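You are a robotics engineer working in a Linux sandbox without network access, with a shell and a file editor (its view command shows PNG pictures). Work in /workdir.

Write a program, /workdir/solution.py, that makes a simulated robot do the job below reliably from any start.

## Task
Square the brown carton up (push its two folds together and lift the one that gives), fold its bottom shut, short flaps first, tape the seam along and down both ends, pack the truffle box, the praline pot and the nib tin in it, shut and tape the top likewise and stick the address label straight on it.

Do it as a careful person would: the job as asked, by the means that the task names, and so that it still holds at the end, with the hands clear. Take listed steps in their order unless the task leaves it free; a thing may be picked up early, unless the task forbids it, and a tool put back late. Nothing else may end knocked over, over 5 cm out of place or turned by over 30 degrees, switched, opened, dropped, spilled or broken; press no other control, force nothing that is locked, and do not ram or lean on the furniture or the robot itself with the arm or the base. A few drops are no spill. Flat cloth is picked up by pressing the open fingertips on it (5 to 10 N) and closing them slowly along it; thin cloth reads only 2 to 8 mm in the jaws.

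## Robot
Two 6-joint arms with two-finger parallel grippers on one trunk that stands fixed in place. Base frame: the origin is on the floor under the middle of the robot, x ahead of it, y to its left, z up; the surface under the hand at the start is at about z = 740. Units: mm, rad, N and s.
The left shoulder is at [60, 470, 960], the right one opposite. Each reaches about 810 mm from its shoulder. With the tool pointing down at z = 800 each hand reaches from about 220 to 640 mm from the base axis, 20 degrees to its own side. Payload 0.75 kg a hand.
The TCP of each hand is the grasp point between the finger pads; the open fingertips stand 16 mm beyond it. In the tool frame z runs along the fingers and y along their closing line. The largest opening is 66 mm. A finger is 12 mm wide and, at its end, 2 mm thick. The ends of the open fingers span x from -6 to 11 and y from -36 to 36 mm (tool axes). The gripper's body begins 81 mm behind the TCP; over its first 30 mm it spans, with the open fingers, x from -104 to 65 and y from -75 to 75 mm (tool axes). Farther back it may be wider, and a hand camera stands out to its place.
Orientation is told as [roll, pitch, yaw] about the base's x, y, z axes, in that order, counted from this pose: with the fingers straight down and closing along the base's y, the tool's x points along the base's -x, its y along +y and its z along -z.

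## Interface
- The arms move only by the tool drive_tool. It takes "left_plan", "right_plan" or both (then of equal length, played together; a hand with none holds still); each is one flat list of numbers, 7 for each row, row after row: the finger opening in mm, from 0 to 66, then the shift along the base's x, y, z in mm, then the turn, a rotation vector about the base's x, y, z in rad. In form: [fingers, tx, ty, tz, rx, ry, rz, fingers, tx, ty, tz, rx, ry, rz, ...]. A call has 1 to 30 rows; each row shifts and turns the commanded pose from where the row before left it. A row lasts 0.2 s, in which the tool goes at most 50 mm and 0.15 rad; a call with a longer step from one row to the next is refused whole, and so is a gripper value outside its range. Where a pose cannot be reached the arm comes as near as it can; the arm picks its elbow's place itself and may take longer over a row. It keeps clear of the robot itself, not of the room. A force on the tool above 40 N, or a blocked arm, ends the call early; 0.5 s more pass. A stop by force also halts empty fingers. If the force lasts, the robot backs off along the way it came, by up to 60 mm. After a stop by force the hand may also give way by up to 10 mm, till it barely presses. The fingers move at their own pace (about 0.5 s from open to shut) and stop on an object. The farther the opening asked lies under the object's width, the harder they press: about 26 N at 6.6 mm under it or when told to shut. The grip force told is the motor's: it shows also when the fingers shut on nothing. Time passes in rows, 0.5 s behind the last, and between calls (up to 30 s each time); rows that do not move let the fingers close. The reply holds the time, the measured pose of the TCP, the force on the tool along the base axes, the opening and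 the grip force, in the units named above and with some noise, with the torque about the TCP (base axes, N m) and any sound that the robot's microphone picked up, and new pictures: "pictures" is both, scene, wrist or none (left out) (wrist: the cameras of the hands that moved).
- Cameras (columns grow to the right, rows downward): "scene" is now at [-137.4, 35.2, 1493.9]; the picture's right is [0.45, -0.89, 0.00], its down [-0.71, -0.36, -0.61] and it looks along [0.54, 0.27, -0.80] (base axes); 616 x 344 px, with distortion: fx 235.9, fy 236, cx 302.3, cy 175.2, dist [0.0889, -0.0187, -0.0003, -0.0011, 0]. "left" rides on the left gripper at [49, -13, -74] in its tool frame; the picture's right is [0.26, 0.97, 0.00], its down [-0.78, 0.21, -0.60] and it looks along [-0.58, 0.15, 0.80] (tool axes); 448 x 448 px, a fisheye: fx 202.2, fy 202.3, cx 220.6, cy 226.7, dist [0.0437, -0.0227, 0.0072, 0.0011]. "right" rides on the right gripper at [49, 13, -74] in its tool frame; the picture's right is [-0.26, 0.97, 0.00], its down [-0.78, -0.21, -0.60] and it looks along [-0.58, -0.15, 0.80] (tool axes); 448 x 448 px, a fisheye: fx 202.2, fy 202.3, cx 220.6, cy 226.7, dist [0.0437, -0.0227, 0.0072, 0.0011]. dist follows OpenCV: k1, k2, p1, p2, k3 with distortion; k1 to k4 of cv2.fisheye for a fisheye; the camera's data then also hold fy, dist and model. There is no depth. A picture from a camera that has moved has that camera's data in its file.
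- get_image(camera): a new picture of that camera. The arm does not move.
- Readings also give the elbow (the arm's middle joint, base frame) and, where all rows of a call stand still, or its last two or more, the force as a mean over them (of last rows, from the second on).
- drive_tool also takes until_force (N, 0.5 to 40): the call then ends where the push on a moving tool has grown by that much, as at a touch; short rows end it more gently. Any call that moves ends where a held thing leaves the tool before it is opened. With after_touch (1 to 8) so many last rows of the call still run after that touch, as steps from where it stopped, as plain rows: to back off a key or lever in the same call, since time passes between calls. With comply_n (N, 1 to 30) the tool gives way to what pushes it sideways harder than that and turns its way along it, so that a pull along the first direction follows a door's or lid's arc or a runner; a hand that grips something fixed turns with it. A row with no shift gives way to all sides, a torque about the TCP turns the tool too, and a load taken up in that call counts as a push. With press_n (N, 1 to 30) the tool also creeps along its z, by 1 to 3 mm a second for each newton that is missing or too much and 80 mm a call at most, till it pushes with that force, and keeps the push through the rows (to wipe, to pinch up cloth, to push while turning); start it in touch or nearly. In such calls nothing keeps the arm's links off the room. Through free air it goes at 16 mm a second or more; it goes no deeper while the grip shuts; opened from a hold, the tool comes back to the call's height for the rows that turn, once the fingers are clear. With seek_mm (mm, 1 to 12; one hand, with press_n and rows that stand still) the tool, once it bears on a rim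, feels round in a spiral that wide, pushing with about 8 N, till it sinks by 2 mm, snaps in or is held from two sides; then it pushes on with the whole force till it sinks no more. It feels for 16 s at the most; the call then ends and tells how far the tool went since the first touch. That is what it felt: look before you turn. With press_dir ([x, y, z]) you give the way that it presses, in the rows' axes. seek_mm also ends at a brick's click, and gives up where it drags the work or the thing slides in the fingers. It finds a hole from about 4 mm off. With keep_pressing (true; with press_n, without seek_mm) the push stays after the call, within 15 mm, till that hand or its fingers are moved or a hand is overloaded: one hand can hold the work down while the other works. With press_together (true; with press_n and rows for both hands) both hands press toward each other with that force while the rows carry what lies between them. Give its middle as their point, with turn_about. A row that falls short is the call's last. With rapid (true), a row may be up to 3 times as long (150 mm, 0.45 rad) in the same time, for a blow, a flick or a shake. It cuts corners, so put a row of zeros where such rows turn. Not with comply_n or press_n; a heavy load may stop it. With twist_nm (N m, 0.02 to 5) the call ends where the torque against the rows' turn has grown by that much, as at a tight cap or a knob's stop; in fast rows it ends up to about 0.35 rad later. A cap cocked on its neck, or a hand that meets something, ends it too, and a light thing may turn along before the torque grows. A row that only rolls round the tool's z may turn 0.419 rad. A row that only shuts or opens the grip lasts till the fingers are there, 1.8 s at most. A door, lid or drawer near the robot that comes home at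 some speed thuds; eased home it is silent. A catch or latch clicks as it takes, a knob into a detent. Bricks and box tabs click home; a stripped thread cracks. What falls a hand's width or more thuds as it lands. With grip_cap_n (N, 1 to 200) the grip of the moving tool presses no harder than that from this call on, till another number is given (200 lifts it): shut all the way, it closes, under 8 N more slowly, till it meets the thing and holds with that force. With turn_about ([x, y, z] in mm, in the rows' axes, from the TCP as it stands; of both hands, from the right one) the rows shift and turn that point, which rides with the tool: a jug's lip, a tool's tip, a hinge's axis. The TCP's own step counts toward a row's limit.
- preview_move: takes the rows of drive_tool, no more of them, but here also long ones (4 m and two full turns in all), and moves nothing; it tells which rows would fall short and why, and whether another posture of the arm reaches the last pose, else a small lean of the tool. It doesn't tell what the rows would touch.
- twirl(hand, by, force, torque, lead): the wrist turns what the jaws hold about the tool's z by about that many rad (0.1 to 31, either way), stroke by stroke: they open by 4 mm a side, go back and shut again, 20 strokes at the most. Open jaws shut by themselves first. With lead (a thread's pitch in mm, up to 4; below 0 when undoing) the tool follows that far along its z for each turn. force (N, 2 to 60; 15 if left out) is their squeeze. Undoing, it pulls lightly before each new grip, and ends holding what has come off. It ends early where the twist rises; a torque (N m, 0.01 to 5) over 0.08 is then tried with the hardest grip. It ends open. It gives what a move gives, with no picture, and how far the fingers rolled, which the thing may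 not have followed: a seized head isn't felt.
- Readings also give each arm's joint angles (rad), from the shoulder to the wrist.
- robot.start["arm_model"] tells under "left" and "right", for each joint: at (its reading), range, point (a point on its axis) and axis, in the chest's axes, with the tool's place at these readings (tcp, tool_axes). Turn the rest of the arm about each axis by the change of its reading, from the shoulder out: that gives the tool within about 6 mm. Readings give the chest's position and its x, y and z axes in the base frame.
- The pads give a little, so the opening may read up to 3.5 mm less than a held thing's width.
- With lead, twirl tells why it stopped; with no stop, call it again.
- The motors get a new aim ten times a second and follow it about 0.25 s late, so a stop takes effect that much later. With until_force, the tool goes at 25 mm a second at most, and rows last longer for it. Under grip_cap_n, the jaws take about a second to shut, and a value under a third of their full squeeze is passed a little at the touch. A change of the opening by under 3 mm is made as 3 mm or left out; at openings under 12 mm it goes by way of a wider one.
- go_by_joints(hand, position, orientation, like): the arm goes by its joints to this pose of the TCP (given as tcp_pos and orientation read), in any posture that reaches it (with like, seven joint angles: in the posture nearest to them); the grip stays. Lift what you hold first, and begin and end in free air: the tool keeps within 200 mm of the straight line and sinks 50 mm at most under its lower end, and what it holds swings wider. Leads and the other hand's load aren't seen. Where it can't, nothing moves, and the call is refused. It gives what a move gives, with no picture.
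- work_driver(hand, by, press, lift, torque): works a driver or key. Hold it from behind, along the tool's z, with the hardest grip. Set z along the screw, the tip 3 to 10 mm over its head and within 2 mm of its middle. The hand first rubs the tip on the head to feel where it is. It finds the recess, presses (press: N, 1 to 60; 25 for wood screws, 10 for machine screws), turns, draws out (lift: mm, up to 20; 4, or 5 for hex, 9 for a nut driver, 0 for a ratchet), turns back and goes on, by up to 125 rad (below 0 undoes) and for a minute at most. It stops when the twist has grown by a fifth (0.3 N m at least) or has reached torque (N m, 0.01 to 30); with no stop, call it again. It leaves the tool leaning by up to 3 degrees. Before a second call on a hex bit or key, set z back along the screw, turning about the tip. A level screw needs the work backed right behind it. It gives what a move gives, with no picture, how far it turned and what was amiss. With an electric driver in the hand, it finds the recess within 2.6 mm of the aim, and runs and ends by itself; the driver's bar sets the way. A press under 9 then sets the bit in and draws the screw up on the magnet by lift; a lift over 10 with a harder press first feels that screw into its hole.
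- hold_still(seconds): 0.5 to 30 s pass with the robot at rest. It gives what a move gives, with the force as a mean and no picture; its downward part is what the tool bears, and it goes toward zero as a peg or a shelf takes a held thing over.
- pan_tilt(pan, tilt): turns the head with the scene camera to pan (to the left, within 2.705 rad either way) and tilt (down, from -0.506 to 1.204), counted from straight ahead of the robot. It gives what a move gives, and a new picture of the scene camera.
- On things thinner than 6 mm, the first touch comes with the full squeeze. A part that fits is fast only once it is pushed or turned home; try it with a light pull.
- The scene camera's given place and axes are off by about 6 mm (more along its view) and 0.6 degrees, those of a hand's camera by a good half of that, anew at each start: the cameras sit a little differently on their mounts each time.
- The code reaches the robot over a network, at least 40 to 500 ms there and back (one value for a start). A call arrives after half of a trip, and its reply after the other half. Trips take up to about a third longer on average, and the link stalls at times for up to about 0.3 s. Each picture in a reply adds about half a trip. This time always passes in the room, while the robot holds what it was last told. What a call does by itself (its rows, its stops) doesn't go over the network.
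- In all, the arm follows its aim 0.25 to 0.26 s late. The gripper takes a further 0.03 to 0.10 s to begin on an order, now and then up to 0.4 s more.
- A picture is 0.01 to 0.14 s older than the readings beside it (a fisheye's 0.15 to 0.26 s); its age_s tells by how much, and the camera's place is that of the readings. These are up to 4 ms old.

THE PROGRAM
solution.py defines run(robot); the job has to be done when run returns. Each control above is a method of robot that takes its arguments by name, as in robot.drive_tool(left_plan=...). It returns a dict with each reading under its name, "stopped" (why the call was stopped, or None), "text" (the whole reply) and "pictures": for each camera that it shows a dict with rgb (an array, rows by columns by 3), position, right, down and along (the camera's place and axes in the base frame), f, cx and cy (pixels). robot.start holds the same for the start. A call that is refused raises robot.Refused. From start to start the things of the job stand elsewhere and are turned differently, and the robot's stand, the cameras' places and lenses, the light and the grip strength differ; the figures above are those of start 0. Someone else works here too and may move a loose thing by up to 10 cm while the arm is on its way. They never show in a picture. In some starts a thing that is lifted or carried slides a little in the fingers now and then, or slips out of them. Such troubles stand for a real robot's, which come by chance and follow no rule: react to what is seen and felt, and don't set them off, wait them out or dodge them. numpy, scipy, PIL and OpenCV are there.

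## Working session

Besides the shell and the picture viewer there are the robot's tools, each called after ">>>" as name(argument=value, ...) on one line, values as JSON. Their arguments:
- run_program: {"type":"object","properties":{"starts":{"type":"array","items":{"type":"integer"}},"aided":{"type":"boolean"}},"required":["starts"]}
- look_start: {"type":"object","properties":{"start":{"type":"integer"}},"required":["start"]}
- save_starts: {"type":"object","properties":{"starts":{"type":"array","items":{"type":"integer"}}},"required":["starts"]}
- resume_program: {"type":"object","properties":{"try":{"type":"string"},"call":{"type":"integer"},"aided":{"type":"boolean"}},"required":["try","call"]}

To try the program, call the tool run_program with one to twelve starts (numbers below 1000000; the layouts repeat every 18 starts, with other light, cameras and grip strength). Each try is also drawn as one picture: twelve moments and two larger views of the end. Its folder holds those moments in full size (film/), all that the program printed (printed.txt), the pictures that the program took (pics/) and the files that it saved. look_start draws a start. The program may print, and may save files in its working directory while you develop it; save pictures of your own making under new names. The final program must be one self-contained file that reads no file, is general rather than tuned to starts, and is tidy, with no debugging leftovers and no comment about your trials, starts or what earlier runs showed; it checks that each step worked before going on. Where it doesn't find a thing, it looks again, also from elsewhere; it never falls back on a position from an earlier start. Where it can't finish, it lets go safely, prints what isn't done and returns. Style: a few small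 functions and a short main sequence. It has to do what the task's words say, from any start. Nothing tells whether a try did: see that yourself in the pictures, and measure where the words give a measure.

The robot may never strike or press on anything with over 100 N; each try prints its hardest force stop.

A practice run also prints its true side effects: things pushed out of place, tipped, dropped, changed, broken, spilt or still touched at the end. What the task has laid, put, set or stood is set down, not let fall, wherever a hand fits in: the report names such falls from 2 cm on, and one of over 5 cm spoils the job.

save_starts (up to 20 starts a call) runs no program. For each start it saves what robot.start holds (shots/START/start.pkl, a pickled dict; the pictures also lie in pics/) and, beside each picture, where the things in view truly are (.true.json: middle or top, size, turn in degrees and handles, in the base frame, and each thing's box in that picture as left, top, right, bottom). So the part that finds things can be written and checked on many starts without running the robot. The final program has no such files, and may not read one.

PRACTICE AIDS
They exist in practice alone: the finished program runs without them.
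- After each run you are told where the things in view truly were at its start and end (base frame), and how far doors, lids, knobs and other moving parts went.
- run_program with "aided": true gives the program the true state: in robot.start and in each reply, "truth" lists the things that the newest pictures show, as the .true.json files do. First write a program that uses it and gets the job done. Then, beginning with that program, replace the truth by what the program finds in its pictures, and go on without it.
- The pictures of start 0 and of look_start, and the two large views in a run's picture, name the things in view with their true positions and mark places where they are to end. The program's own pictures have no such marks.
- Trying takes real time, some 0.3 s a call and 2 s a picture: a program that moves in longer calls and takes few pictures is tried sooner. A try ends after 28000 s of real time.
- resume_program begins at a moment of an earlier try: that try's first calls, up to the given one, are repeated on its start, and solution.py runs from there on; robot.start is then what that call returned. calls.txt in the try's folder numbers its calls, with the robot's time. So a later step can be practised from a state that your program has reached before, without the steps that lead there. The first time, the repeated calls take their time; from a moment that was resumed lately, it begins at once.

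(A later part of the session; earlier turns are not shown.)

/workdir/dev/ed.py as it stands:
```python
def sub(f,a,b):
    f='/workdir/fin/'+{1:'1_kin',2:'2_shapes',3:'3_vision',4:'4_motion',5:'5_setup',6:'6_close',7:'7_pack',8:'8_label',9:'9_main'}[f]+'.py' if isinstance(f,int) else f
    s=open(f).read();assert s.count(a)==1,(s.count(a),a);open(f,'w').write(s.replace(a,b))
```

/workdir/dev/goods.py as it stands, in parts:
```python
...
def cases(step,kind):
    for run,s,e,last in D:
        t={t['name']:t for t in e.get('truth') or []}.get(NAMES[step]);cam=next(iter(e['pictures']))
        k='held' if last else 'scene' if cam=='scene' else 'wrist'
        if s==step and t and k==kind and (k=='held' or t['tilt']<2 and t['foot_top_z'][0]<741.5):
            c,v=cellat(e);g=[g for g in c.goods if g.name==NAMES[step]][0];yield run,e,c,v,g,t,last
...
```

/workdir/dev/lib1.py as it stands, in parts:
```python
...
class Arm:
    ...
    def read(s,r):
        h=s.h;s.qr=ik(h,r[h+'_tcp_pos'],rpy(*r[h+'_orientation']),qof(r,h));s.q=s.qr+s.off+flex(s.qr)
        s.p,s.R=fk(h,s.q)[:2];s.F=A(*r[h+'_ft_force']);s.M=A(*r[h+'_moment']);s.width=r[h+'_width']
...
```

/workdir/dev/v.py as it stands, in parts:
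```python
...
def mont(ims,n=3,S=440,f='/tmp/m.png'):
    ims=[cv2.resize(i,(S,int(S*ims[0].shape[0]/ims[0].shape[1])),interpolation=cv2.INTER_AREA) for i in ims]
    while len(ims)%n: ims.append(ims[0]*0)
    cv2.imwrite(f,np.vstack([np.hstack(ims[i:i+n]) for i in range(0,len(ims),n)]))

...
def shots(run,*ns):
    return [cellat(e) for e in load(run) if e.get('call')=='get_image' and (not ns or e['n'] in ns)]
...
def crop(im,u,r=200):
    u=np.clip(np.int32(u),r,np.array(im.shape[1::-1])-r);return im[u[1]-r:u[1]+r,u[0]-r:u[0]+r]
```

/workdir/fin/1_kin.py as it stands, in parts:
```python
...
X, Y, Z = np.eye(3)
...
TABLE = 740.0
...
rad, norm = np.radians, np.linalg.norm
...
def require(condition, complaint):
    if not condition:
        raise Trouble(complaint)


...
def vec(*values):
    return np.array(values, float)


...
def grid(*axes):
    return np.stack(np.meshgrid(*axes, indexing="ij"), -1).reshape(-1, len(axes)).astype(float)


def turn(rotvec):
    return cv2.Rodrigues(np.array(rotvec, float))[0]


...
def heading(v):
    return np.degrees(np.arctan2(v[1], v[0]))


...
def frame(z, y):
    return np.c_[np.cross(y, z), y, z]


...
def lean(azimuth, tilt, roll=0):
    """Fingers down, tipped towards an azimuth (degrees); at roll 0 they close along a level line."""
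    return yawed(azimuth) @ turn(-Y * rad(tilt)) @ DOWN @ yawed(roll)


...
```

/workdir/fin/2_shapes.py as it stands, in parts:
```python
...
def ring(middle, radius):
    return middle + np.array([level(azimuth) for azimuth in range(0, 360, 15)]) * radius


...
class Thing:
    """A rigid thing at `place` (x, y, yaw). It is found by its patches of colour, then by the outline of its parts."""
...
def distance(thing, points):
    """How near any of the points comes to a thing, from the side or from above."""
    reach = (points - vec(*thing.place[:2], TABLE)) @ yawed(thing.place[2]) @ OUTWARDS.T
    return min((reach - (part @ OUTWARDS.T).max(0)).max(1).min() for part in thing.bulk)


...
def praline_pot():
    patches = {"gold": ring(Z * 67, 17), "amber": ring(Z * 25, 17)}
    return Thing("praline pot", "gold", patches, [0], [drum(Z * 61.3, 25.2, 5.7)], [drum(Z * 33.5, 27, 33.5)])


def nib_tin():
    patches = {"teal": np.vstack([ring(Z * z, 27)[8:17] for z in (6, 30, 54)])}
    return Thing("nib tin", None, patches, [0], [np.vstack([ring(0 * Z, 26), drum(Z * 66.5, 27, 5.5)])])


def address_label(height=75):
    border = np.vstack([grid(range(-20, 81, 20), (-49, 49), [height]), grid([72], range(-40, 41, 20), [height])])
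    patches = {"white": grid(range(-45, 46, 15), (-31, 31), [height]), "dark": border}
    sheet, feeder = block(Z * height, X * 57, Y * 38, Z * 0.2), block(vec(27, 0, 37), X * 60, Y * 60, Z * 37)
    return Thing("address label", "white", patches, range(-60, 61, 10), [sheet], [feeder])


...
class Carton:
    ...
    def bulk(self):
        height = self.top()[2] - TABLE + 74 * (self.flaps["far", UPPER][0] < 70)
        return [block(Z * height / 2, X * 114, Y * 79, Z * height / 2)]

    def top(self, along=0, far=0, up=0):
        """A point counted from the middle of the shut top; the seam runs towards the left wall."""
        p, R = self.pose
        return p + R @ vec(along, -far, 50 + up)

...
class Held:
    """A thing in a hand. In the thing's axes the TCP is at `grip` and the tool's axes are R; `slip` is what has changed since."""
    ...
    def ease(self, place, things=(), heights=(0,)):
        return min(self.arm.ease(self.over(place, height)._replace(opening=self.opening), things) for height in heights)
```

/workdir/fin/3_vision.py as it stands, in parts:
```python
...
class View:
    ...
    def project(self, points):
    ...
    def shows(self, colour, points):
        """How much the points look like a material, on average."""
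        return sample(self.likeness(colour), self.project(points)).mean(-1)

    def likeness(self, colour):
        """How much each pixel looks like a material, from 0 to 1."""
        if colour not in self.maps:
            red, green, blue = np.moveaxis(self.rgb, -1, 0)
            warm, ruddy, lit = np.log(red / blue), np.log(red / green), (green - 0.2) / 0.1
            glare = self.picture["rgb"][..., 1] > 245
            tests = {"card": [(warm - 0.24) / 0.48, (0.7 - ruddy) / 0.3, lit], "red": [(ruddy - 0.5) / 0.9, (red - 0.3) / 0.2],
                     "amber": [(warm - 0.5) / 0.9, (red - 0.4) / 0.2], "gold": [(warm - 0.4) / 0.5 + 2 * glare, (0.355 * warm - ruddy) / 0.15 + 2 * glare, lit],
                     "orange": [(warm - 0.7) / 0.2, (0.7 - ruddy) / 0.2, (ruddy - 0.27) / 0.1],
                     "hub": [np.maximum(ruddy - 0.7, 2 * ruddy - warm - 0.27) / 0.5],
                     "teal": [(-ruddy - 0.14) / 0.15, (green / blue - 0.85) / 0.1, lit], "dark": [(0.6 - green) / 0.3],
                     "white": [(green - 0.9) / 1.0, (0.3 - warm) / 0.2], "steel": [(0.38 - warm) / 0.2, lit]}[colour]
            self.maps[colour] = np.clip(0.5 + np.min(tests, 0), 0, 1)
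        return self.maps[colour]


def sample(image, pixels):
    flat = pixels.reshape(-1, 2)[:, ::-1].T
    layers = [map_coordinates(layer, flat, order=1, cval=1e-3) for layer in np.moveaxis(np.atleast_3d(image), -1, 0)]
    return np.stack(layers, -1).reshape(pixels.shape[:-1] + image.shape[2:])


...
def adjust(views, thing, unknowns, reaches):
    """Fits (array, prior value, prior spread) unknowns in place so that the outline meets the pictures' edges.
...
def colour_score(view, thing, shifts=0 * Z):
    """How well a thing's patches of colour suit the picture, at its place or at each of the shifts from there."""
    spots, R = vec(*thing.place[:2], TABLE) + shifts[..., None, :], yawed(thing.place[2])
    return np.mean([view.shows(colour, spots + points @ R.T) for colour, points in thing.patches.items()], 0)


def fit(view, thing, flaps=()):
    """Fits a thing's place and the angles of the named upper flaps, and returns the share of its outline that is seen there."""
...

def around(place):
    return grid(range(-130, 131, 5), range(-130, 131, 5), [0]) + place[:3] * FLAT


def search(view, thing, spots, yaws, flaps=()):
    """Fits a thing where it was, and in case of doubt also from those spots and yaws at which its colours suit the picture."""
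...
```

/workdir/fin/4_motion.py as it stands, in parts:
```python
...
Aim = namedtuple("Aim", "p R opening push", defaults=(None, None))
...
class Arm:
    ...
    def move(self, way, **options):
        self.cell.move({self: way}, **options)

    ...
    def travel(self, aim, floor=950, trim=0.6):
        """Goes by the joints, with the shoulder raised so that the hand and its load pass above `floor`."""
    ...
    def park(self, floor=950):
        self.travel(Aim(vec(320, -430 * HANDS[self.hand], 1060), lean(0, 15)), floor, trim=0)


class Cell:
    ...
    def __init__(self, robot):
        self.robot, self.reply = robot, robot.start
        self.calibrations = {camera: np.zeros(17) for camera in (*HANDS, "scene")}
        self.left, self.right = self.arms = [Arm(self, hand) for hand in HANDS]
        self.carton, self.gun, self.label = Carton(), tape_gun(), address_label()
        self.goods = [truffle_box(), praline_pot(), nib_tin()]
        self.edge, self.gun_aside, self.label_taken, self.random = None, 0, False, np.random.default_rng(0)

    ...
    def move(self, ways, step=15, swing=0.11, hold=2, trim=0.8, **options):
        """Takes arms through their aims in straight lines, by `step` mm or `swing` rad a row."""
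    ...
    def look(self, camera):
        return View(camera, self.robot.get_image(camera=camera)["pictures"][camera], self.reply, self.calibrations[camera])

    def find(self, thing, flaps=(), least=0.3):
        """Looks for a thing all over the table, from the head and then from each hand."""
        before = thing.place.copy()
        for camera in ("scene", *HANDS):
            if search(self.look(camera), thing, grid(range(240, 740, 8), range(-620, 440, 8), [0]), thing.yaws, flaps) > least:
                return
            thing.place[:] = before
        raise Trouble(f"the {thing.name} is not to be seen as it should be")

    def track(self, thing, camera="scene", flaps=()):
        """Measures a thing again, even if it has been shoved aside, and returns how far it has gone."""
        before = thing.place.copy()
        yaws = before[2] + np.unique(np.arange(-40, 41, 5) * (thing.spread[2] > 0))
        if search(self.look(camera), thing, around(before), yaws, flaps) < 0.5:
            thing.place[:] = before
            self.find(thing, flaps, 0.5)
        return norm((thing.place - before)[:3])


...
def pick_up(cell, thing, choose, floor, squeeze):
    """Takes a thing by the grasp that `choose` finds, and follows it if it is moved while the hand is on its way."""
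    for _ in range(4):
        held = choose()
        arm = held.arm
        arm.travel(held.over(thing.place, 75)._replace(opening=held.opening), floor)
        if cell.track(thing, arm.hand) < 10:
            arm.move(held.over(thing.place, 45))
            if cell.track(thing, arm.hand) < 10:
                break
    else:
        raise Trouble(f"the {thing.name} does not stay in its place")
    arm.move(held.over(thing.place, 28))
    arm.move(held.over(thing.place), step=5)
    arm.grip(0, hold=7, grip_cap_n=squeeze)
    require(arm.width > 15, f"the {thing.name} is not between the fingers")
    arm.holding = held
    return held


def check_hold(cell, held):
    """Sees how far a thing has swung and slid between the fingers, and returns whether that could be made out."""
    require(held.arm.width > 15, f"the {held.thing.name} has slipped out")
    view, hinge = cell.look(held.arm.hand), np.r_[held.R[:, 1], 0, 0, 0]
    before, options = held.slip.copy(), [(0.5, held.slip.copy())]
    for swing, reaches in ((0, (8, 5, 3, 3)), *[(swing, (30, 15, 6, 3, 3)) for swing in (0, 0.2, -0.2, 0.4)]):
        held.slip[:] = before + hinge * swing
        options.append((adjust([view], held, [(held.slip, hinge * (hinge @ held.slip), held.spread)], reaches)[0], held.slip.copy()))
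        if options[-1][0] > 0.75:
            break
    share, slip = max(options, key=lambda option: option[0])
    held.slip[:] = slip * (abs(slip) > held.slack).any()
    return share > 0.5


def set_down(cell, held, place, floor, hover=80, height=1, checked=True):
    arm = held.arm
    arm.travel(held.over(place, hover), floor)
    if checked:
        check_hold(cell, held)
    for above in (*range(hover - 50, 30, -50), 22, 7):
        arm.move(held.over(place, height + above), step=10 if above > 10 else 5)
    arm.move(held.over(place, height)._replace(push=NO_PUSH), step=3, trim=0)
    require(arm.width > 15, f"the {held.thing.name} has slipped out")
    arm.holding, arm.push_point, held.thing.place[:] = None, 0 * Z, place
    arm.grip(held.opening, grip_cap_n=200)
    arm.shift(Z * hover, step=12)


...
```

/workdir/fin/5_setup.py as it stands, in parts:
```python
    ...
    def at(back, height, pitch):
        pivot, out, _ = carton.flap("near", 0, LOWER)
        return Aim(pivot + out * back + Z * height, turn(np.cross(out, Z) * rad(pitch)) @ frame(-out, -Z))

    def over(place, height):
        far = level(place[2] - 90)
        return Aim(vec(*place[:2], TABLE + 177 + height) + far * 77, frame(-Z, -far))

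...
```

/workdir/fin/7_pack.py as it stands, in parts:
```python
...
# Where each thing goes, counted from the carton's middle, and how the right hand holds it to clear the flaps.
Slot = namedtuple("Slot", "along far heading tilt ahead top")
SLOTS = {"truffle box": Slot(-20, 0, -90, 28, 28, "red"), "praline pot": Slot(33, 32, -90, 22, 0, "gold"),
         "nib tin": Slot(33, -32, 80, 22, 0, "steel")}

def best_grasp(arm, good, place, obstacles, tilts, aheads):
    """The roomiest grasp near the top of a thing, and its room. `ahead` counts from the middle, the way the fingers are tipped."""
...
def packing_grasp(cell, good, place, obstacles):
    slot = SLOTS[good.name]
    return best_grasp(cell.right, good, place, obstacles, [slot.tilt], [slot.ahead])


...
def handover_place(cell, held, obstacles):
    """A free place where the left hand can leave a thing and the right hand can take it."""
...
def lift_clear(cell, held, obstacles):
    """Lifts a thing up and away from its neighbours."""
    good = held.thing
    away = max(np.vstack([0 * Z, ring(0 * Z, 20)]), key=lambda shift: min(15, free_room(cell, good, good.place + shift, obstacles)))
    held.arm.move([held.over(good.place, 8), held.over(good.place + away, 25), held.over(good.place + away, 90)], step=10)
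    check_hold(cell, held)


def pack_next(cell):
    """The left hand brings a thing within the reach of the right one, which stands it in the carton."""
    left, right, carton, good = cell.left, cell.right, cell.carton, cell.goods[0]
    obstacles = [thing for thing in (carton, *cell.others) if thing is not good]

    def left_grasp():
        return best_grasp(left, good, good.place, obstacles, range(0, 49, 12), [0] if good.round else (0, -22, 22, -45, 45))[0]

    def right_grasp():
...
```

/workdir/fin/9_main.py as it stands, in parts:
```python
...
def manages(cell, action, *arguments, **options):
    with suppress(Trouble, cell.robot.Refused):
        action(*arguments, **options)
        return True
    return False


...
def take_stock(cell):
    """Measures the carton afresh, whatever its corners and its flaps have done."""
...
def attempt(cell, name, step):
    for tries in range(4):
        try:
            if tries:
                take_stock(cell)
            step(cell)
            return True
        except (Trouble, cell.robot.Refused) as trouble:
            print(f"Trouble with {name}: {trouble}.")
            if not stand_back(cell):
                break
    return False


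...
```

View /tmp/m.png

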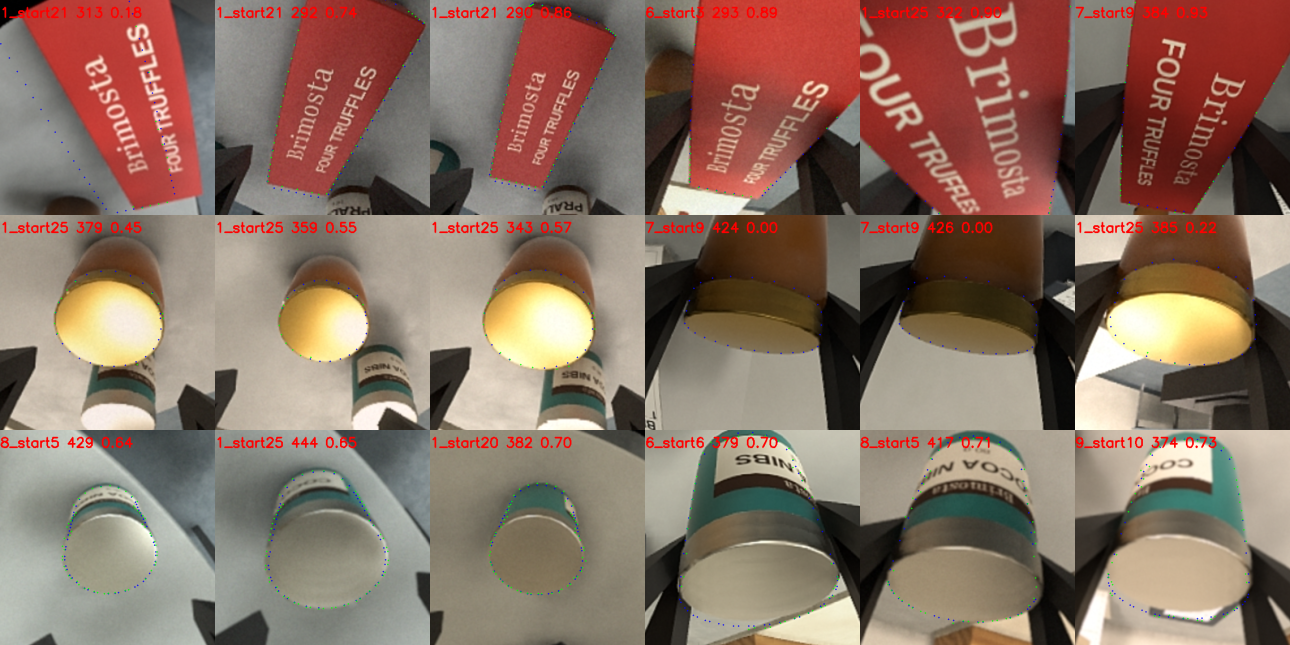

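```bash
cd /workdir; python3 - <<'E'
exec(open('dev/ed.py').read())
sub(2,'''def address_label(''','''ON_SIDE = frame(X, Y)


def toppled(good):
    """A round thing lying on its side, with its lid towards its yaw."""
    def laid(points):
        return (points - Z * good.size[2] / 2) @ ON_SIDE.T + Z * good.size[1]

    patches = {colour: laid(points) for colour, points in good.patches.items()}
    return Thing(good.name, None, patches, range(0, 360, 15), [laid(good.bulk[-1])])


def address_label(''')
sub(3,'''def around(place):''','''ALL_OVER = grid(range(240, 740, 8), range(-620, 440, 8), [0])


def around(place):''')
sub(4,'grid(range(240, 740, 8), range(-620, 440, 8), [0]), thing.yaws','ALL_OVER, thing.yaws')
sub(4,'yaws, flaps) < 0.5:','yaws, flaps) < (0.5 if camera == "scene" else 0.4):')
sub(4,'''    arm.move(held.over(thing.place), step=5)
''','''    arm.move(held.over(thing.place), step=5, until_force=20)
''')
sub(4,'''        options.append((adjust([view], held, [(held.slip, hinge * (hinge @ held.slip), held.spread)], reaches)[0], held.slip.copy()))
        if options[-1][0] > 0.75:
            break
    share, slip = max(options, key=lambda option: option[0])
    held.slip[:] = slip * (abs(slip) > held.slack).any()
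    return share > 0.5
''','''        share, = adjust([view], held, [(held.slip, hinge * (hinge @ held.slip), held.spread)], reaches)
        if share > best + 0.2 * (swing != 0):
            best, slip = share, held.slip.copy()
        if best > 0.75:
            break
    held.slip[:] = slip * (abs(slip) > held.slack).any()
    return best > 0.5
''')
sub(4,'''    before, options = held.slip.copy(), [(0.5, held.slip.copy())]
''','''    best, slip = 0.5, (before := held.slip.copy())
''')
sub(4,'held.thing.place[:] = None, 0 * Z, place','held.thing.place[:] = None, 0 * Z, place * (held.thing.spread > 0)')
s=open('fin/7_pack.py').read()
s=s[:s.index('def pack_next')]+'''def neighbours(cell, good):
    return [thing for thing in (cell.carton, *cell.others) if thing is not good]


def hand_over(cell, held, obstacles):
    set_down(cell, held, handover_place(cell, held, obstacles), 830, hover=95)
    held.arm.park(floor=cell.carton.rim)
    cell.track(held.thing)


def seen_lying(view, good):
    """The toppled likeness of a round thing, if that suits the picture better."""
    standing, lying = deepcopy(good), toppled(good)
    merits = [search(view, guess, ALL_OVER, guess.yaws) + colour_score(view, guess) for guess in (standing, lying)]
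    return lying if merits[1] > max(merits[0] + 0.1, 0.9) and distance(lying, vec(*lying.place[:2], TABLE)[None]) < 0 else None


def stand_up(cell, good, lying):
    """Takes a toppled thing from its lid's side, so that a quarter turn stands it on its base."""
    obstacles = neighbours(cell, good)
    grasps = [Held(arm, lying, vec(14, 0, 29), turn(X * rad(aside)) @ lean(180, tilt, roll), 66) for arm in cell.arms for aside in (0, -20, 20)
              for tilt, roll in ((45, 0), (45, 180), (35, 0), (33, 180), (55, 0), (22, 180))]
    held = pick_up(cell, lying, lambda: max(grasps, key=lambda grasp: min(10, grasp.ease(lying.place, obstacles, (0, 90)))), cell.carton.rim, 16)
    lift_clear(cell, held, obstacles)
    good.place[:2] = lying.place[:2]
    held.arm.holding = Held(held.arm, good, vec(-2, 0, good.size[2] / 2 + 14), ON_SIDE.T @ held.R, 66)
    hand_over(cell, held.arm.holding, obstacles)


def stow(cell, good):
    """The left hand brings a thing within the reach of the right one, which stands it in the carton."""
    carton, slot, obstacles = cell.carton, SLOTS[good.name], neighbours(cell, good)

    def left_grasp():
        return best_grasp(cell.left, good, good.place, obstacles, range(0, 49, 12), [0] if good.round else (0, -22, 22, -45, 45))[0]

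    def right_grasp():
        grasp, room = packing_grasp(cell, good, good.place, obstacles)
        require(room > 0, f"the {good.name} is out of the right hand's reach")
        return grasp

    if packing_grasp(cell, good, good.place, obstacles)[1] < 12:
        held = pick_up(cell, good, left_grasp, 890, slot.squeeze)
        lift_clear(cell, held, obstacles)
        hand_over(cell, held, obstacles)
    held = pick_up(cell, good, right_grasp, carton.rim, slot.squeeze)
    lift_clear(cell, held, obstacles)
    cell.track(carton)
    place = vec(*carton.top(slot.along, slot.far)[:2], carton.place[2] + slot.heading - heading(held.R[:, 2]))
    set_down(cell, held, place, carton.rim - 5, hover=195, height=8)


def pack_next(cell):
    """A thing that has slipped out of the fingers is stood up again, unless it has landed in the carton."""
    right, carton, good = cell.right, cell.carton, cell.goods[0]
    slot = SLOTS[good.name]
    cell.track(carton)
    for thing in cell.goods[::-1]:
        if lying := thing.round and seen_lying(cell.look("scene"), thing):
            stand_up(cell, thing, lying)
        seen = manages(cell, cell.track, thing)
    if seen and distance(carton, good.at(Z[None])) > 0:
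        stow(cell, good)
    right.travel(Aim(carton.top(slot.along, slot.far, 165), lean(carton.place[2] + slot.heading, slot.tilt), 66), carton.rim)
    spots = [carton.top(slot.along + along, slot.far + far, -35) for along, far in grid(range(-30, 31, 6), range(-30, 31, 6))]
    require(cell.look("right").shows(slot.top, np.array(spots)[:, None] + ring(0 * Z, 6)).max() > 0.6, f"the {good.name} is not in the carton")
    right.park(floor=carton.rim)
    cell.goods.remove(good)
'''
s=s.replace(' and distance(lying, vec(*lying.place[:2], TABLE)[None]) < 0 else',' else')
s=s.replace('ahead top")','ahead squeeze top")').replace('28, 28, "red"','28, 28, 12, "red"').replace('22, 0, "gold"','22, 0, 16, "gold"').replace('22, 0, "steel"','22, 0, 16, "steel"')
open('fin/7_pack.py','w').write(s)
E
cat > /tmp/t2.py <<'E'
exec(open('dev/goods.py').read())
def merits(v,g):
    st,ly=deepcopy(g),toppled(g);return [(search(v,x,ALL_OVER,x.yaws),colour_score(v,x),x.place.round()) for x in(st,ly)],ly
ims=[]
for c,v in shots('081_start31',375,379,380):
    t0=time.time();m,ly=merits(v,c.goods[0]);print(v.name,np.round([m[0][:2],m[1][:2]],2).tolist(),m[1][2],'%.1fs'%(time.time()-t0))
for step in(8,9):
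    o=[];seen=set()
    for run,e,c,v,g,t,_ in cases(step,'scene'):
        if (run,*np.round(vec(*t['centre'])/20)) in seen: continue
        seen.add((run,*np.round(vec(*t['centre'])/20)));m,ly=merits(v,g);o.append([*m[0][:2],*m[1][:2],sum(m[1][:2])-sum(m[0][:2])])
        if o[-1][-1]>-.2: print(run,e['n'],e['tag'],np.round(o[-1],2))
    o=np.array(o);print(step,len(o),'min',o.min(0),'median',np.median(o,0),'max',o.max(0))
E
python3 /tmp/t2.py
```

```text
scene [[0.48, 0.72], [0.77, 0.67]] [ 446. -160.  200.] 2.3s
left [[0.0, 0.23], [0.61, 0.27]] [307. 178. 352.] 2.1s
right [[0.43, 0.72], [0.47, 0.7]] [ 524. -491.   21.] 2.5s
077_start9 415 track<pack_next [ 1.    0.94  0.81  0.95 -0.18]
078_start8 339 track<pack_next [ 1.    0.82  0.87  0.8  -0.16]
081_start21 332 track<pack_next [ 1.    0.95  0.9   0.92 -0.13]
081_start25 397 track<pack_next [ 1.    0.84  0.88  0.79 -0.17]
8 31 min [ 1.    0.82  0.53  0.51 -0.73] median [ 1.    0.97  0.71  0.92 -0.34] max [ 1.04  0.99  0.9   0.97 -0.13]
076_start6 354 track<pack_next [ 0.76  0.41  0.73  0.29 -0.15]
079_start12 379 track<pack_next [ 0.81  0.28  0.77  0.14 -0.18]
081_start23 374 track<pack_next [0.   0.07 0.95 0.14 1.02]
081_start23 396 track<pack_next [0.73 0.11 1.2  0.13 0.49]
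9 31 min [ 0.    0.07  0.    0.   -1.18] median [ 0.86  0.56  0.64  0.27 -0.57] max [1.16 0.96 1.2  0.66 1.02]
```

```bash
cd /workdir; python3 - <<'E'
exec(open('dev/v.py').read())
ims=[]
for run,n,P,col in (('081_start23',374,(405,275,776),'teal'),('081_start23',396,(373,83,776),'teal'),('079_start12',379,None,'teal'),('081_start31',375,(309,192,767),'gold'),('081_start31',375,(309,192,767),'amber')):
    c,v=shots(run,n)[0];P=vec(*P) if P else c.goods[-1].at(Z*36);u=v.project(P)
    f=lambda im:cv2.resize(crop(im,u,24),(240,240),interpolation=cv2.INTER_NEAREST)
    r,g,b=np.moveaxis(v.rgb,-1,0)
    ims+=[f(v.picture['rgb'][:,:,::-1].copy()),f(np.dstack([np.uint8(v.likeness(col)*255)]*3)),f(np.dstack([np.uint8(np.clip(.5-np.log(r/g)*2,0,1)*255)]*3))]
    if col=='teal': print(v.picture['f'],np.round(crop(np.log(r/g),u,8).min(),2),np.percentile(np.log(r/g)[140:200,200:400],[1,5,50]))
c,v=shots('081_start31',375)[0]
mont(ims,6,210)
cv2.imwrite('/tmp/m.png',np.vstack([cv2.imread('/tmp/m.png'),cv2.resize(np.hstack([np.dstack([np.uint8(v.likeness(k)*255)]*3) for k in('gold','amber')]),(1260,352))]))
E
```

```text
202.3 -0.16 [-0.09 -0.07  0.  ]
202.3 -0.16 [-0.08 -0.06  0.  ]
199.7 -0.24 [-0.05 -0.02 -0.  ]
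```

View /tmp/m.png

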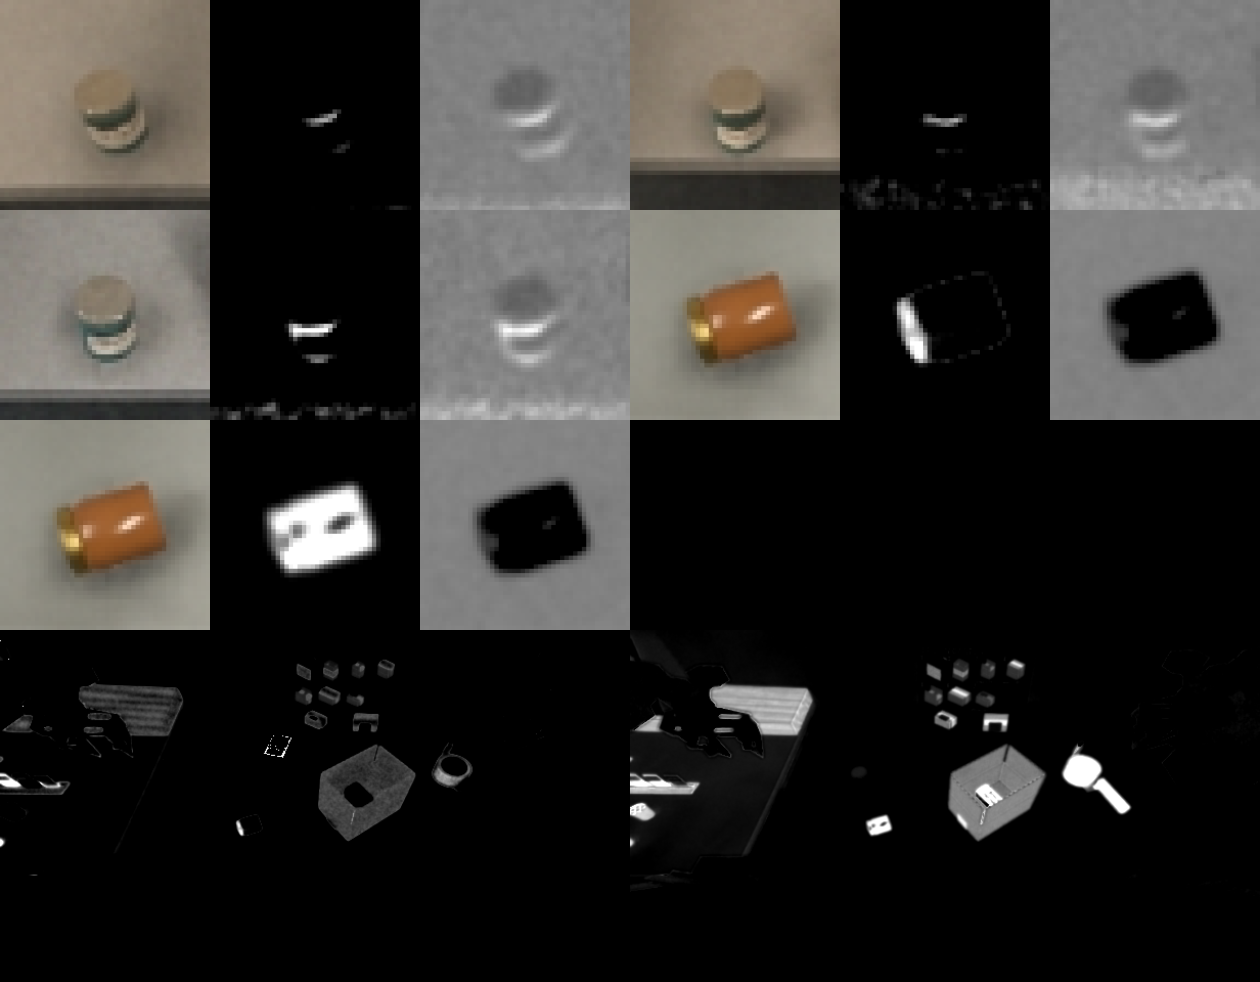

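```bash
cd /workdir; cat dev/srch.py; cat > /tmp/t3.py <<'E'
exec(open('dev/goods.py').read())
seen=set()
for kind in('scene','wrist'):
  o=[]
  for run,e,c,v,g,t,_ in cases(8,kind):
    if (run,kind) in seen: continue
    seen.add((run,kind));fit(v,g)
    def wr(P): x=np.median(sample(v.rgb,v.project(P)),0);return np.log(x[0]/x[2]),np.log(x[0]/x[1])
    a=wr(g.at(ring(Z*67,12)));b=wr(np.array([c.carton.top(x,-77,z) for x in(-50,0,50) for z in(-30,0,30)]));o.append([a[0],a[1]/a[0],b[0],b[1]/b[0]])
  print(kind);print(np.array(o).T)
E
python3 /tmp/t3.py
```

```text
exec(open('/workdir/dev/v.py').read())
rng=np.random.default_rng(0)
for run in sys.argv[1:]:
    L=load(run);n=bad=0;t0=time.time();o=''
    for e in L:
        if e.get('call')!='get_image' or 'scene' not in e['pictures'] or not e['tag'].startswith('track'): continue
        c,v=cellat(e);c.look=lambda h:v
        if not c.calibrations['scene'].any(): continue
        things=[c.carton]+(c.others if 'drag' in e['tag'] else c.goods if 'pack_next' in e['tag'] else [])
        for T in things if rng.random()<.4 else ():
            if fit(v,T)<.6: continue
            good=T.place.copy();T.place[:3]+=rng.uniform(-1,1,3)*(60,60,20*(T.spread[2]>0));n+=1
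            try: c.track(T)
            except Trouble: pass
            d=(T.place-good)[:3];d[2]=wrap(d[2],180)
            if norm(d)>6: bad+=1;o+=' | %d %s %s %s'%(e['n'],e['tag'][6:],T.name,d.round())
            T.place[:]=good
    print(run,n,bad,'%.1fs each'%((time.time()-t0)/n),o)
scene
[[0.99 0.97 0.98 0.9  0.96 0.98 1.   0.94 0.94 0.95 0.99 0.96 0.99 0.96 0.98]
 [0.24 0.25 0.25 0.25 0.24 0.25 0.24 0.24 0.25 0.24 0.24 0.25 0.25 0.26 0.24]
 [0.56 0.53 0.5  0.52 0.55 0.53 0.54 0.53 0.54 0.52 0.5  0.52 0.53 0.52 0.52]
 [0.41 0.41 0.43 0.42 0.41 0.44 0.43 0.41 0.42 0.42 0.42 0.42 0.42 0.41 0.43]]
wrist
[[ 0.98  1.01  1.01  0.99  0.99  1.01  0.99  0.98  1.    1.    1.    0.98  0.95  0.24  0.98]
 [ 0.25  0.24  0.25  0.25  0.23  0.23  0.25  0.23  0.26  0.24  0.24  0.24  0.25 -0.23  0.24]
 [ 0.    0.    0.    0.    0.    0.    0.    0.    0.    0.    0.    0.    0.    0.    0.  ]
 [  nan   nan   nan   nan   nan   nan   nan   nan   nan   nan   nan   nan   nan   nan   nan]]/tmp/t3.py:9: RuntimeWarning: invalid value encountered in scalar divide
  a=wr(g.at(ring(Z*67,12)));b=wr(np.array([c.carton.top(x,-77,z) for x in(-50,0,50) for z in(-30,0,30)]));o.append([a[0],a[1]/a[0],b[0],b[1]/b[0]])
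```

```bash
cd /workdir; python3 - <<'E'
exec(open('dev/ed.py').read())
sub(3,'(0.355 * warm - ruddy) / 0.15 + 2 * glare','(0.34 * warm - ruddy) / 0.12 + 2 * glare')
sub(3,'"teal": [(-ruddy - 0.14) / 0.15,','"teal": [(-ruddy - 0.1) / 0.12,')
sub(3,'"steel": [(0.38 - warm) / 0.2, lit]}','"steel": [(0.38 - warm) / 0.2, lit],\n                     "bare": [(green - 0.55) / 0.2, (0.2 - abs(warm)) / 0.15]}')
sub(3,'''    return np.mean([view.shows(colour, spots + points @ R.T) for colour, points in thing.patches.items()], 0)''',
'''    scores = [view.shows(colour, spots + points @ R.T) for colour, points in thing.patches.items()]
    return np.prod(scores, 0) ** (1 / len(scores))''')
sub(2,'''    patches = {"gold": ring(Z * 67, 17), "amber": ring(Z * 25, 17)}''','''    patches = {"gold": ring(Z * 62, 21), "amber": ring(Z * 25, 17), "bare": ring(Z * 33, 55)}''')
sub(2,'''for z in (6, 30, 54)])}''','''for z in (6, 30, 54)]), "bare": ring(Z * 33, 55)}''')
sub(2,'''    patches = {colour: laid(points) for colour, points in good.patches.items()}
''','''    patches = {colour: points if colour == "bare" else laid(points) for colour, points in good.patches.items()}
''')
s=open('fin/7_pack.py').read()
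a=s.index('def seen_lying');b=s.index('def stand_up')
s=s[:a]+s[b:]
a=s.index('def stow')
s=s[:a]+'''def recover(cell, good):
    """Looks closely at a round thing that may have been dropped or knocked over, and stands it up if it has."""
    def likeliest(camera, spots):
        view = cell.look(camera)
        merits = {guess: min(1, search(view, guess, spots, guess.yaws)) * colour_score(view, guess) for guess in (deepcopy(good), toppled(good))}
        return max(merits.items(), key=lambda option: option[1])

    place = likeliest("scene", ALL_OVER)[0].place
    aims = [(arm, Aim(vec(*place[:2], TABLE + 170), lean(azimuth, 25), 66)) for arm in cell.arms for azimuth in range(-60, 61, 30)]
    arm, aim = max(aims, key=lambda option: option[0].ease(option[1], [cell.carton]))
    require(arm.ease(aim, [cell.carton]) > 0, f"the {good.name} is not on the open table")
    arm.travel(aim, floor=cell.carton.rim)
    found, merit = likeliest(arm.hand, around(place))
    arm.park(floor=cell.carton.rim)
    if merit > 0.25 and not found.round:
        stand_up(cell, good, found)


'''+s[a:]
s=s.replace('''    for thing in cell.goods[::-1]:
        if lying := thing.round and seen_lying(cell.look("scene"), thing):
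            stand_up(cell, thing, lying)
''','''    if cell.retrying and good.round:
        recover(cell, good)
    for thing in cell.goods[::-1]:
''')
s=s.replace('''    require(arm.ease(aim, [cell.carton]) > 0, f"the {good.name} is not on the open table")
''','''    if arm.ease(aim, [cell.carton]) < 0:
        return
''')
open('fin/7_pack.py','w').write(s)
sub(4,'self.edge, self.gun_aside, self.label_taken, self.random = None, 0, False, np.random.default_rng(0)','self.edge, self.gun_aside, self.random = None, 0, np.random.default_rng(0)\n        self.label_taken = self.retrying = False')
sub(9,'''            if tries:
                take_stock(cell)''','''            cell.retrying = tries > 0
            if cell.retrying:
                take_stock(cell)''')
E
cat > /tmp/t2.py <<'E'
exec(open('dev/goods.py').read())
def merits(v,g,spots=ALL_OVER):
    st,ly=deepcopy(g),toppled(g);st.place[:]=0;return [(min(1,search(v,x,spots,x.yaws)),colour_score(v,x),x.place.round()) for x in(st,ly)],ly
for c,v in shots('081_start31',375,379):
    t0=time.time();m,ly=merits(v,c.goods[0]);print(v.name,np.round([m[0][:2],m[1][:2]],2).tolist(),m[0][2],m[1][2],'%.1fs'%(time.time()-t0))
for kind in('scene','wrist'):
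  for step in(8,9):
    o=[];seen=set()
    for run,e,c,v,g,t,_ in cases(step,kind):
        if (run,*np.round(vec(*t['centre'])/20)) in seen or kind=='wrist' and 'pick_up' not in e['tag']: continue
        seen.add((run,*np.round(vec(*t['centre'])/20)));m,ly=merits(v,g,ALL_OVER if kind=='scene' else around(vec(*t['centre'])))
        o.append([*m[0][:2],*m[1][:2],np.prod(m[1][:2])-np.prod(m[0][:2]),norm(m[0][2][:2]-t['centre'][:2])])
        if o[-1][-2]>-.1 or o[-1][-1]>12: print('  ',run,e['n'],e['tag'],np.round(o[-1],2))
    o=np.array(o);print(kind,step,len(o),'min',o.min(0),'median',np.median(o,0),'max',o.max(0))
E
python3 /tmp/t2.py
```

```text
scene [[0.48, 0.72], [0.77, 0.67]] [ 542. -533.   24.] [ 446. -160.  200.] 2.5s
left [[0.0, 0.23], [0.61, 0.27]] [312. 172. -75.] [307. 178. 352.] 2.2s
   077_start9 415 track<pack_next [ 1.    0.86  0.93  0.86 -0.06  8.25]
   081_start21 332 track<pack_next [ 1.    0.91  0.9   0.93 -0.08  3.61]
scene 8 31 min [ 1.    0.84  0.53  0.41 -0.65  1.  ] median [ 1.    0.93  0.74  0.86 -0.29  4.12] max [ 1.    0.98  0.93  0.97 -0.06  8.25]
   076_start6 354 track<pack_next [ 0.76  0.64  0.91  0.53 -0.01  5.1 ]
   078_start11 369 track<pack_next [ 0.85  0.69  0.8   0.6  -0.1   6.32]
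   081_start23 374 track<pack_next [  0.86   0.33   0.71   0.3   -0.07 780.12]
   081_start23 396 track<pack_next [  0.78   0.28   0.8    0.38   0.08 583.09]
scene 9 31 min [ 0.76  0.28  0.36  0.28 -0.64  2.  ] median [ 0.86  0.78  0.74  0.49 -0.32  4.12] max [  1.     0.98   0.91   0.83   0.08 780.12]
wrist 8 31 min [ 0.57  0.74  0.31  0.69 -0.65  1.  ] median [ 1.    0.95  0.49  0.97 -0.43  4.47] max [ 1.    0.98  0.69  1.   -0.11  7.81]
   078_start5 429 track<pick_up [  0.05   0.49   0.24   0.45   0.09 176.31]
   078_start8 399 track<pick_up [  0.13   0.49   0.44   0.46   0.14 106.23]
   079_start12 381 track<pick_up [  0.1    0.51   0.24   0.49   0.07 115.55]
wrist 9 30 min [ 0.05  0.43  0.24  0.25 -0.74  1.  ] median [ 0.81  0.7   0.49  0.39 -0.4   5.  ] max [  1.     0.94   0.78   0.52   0.14 176.31]
```

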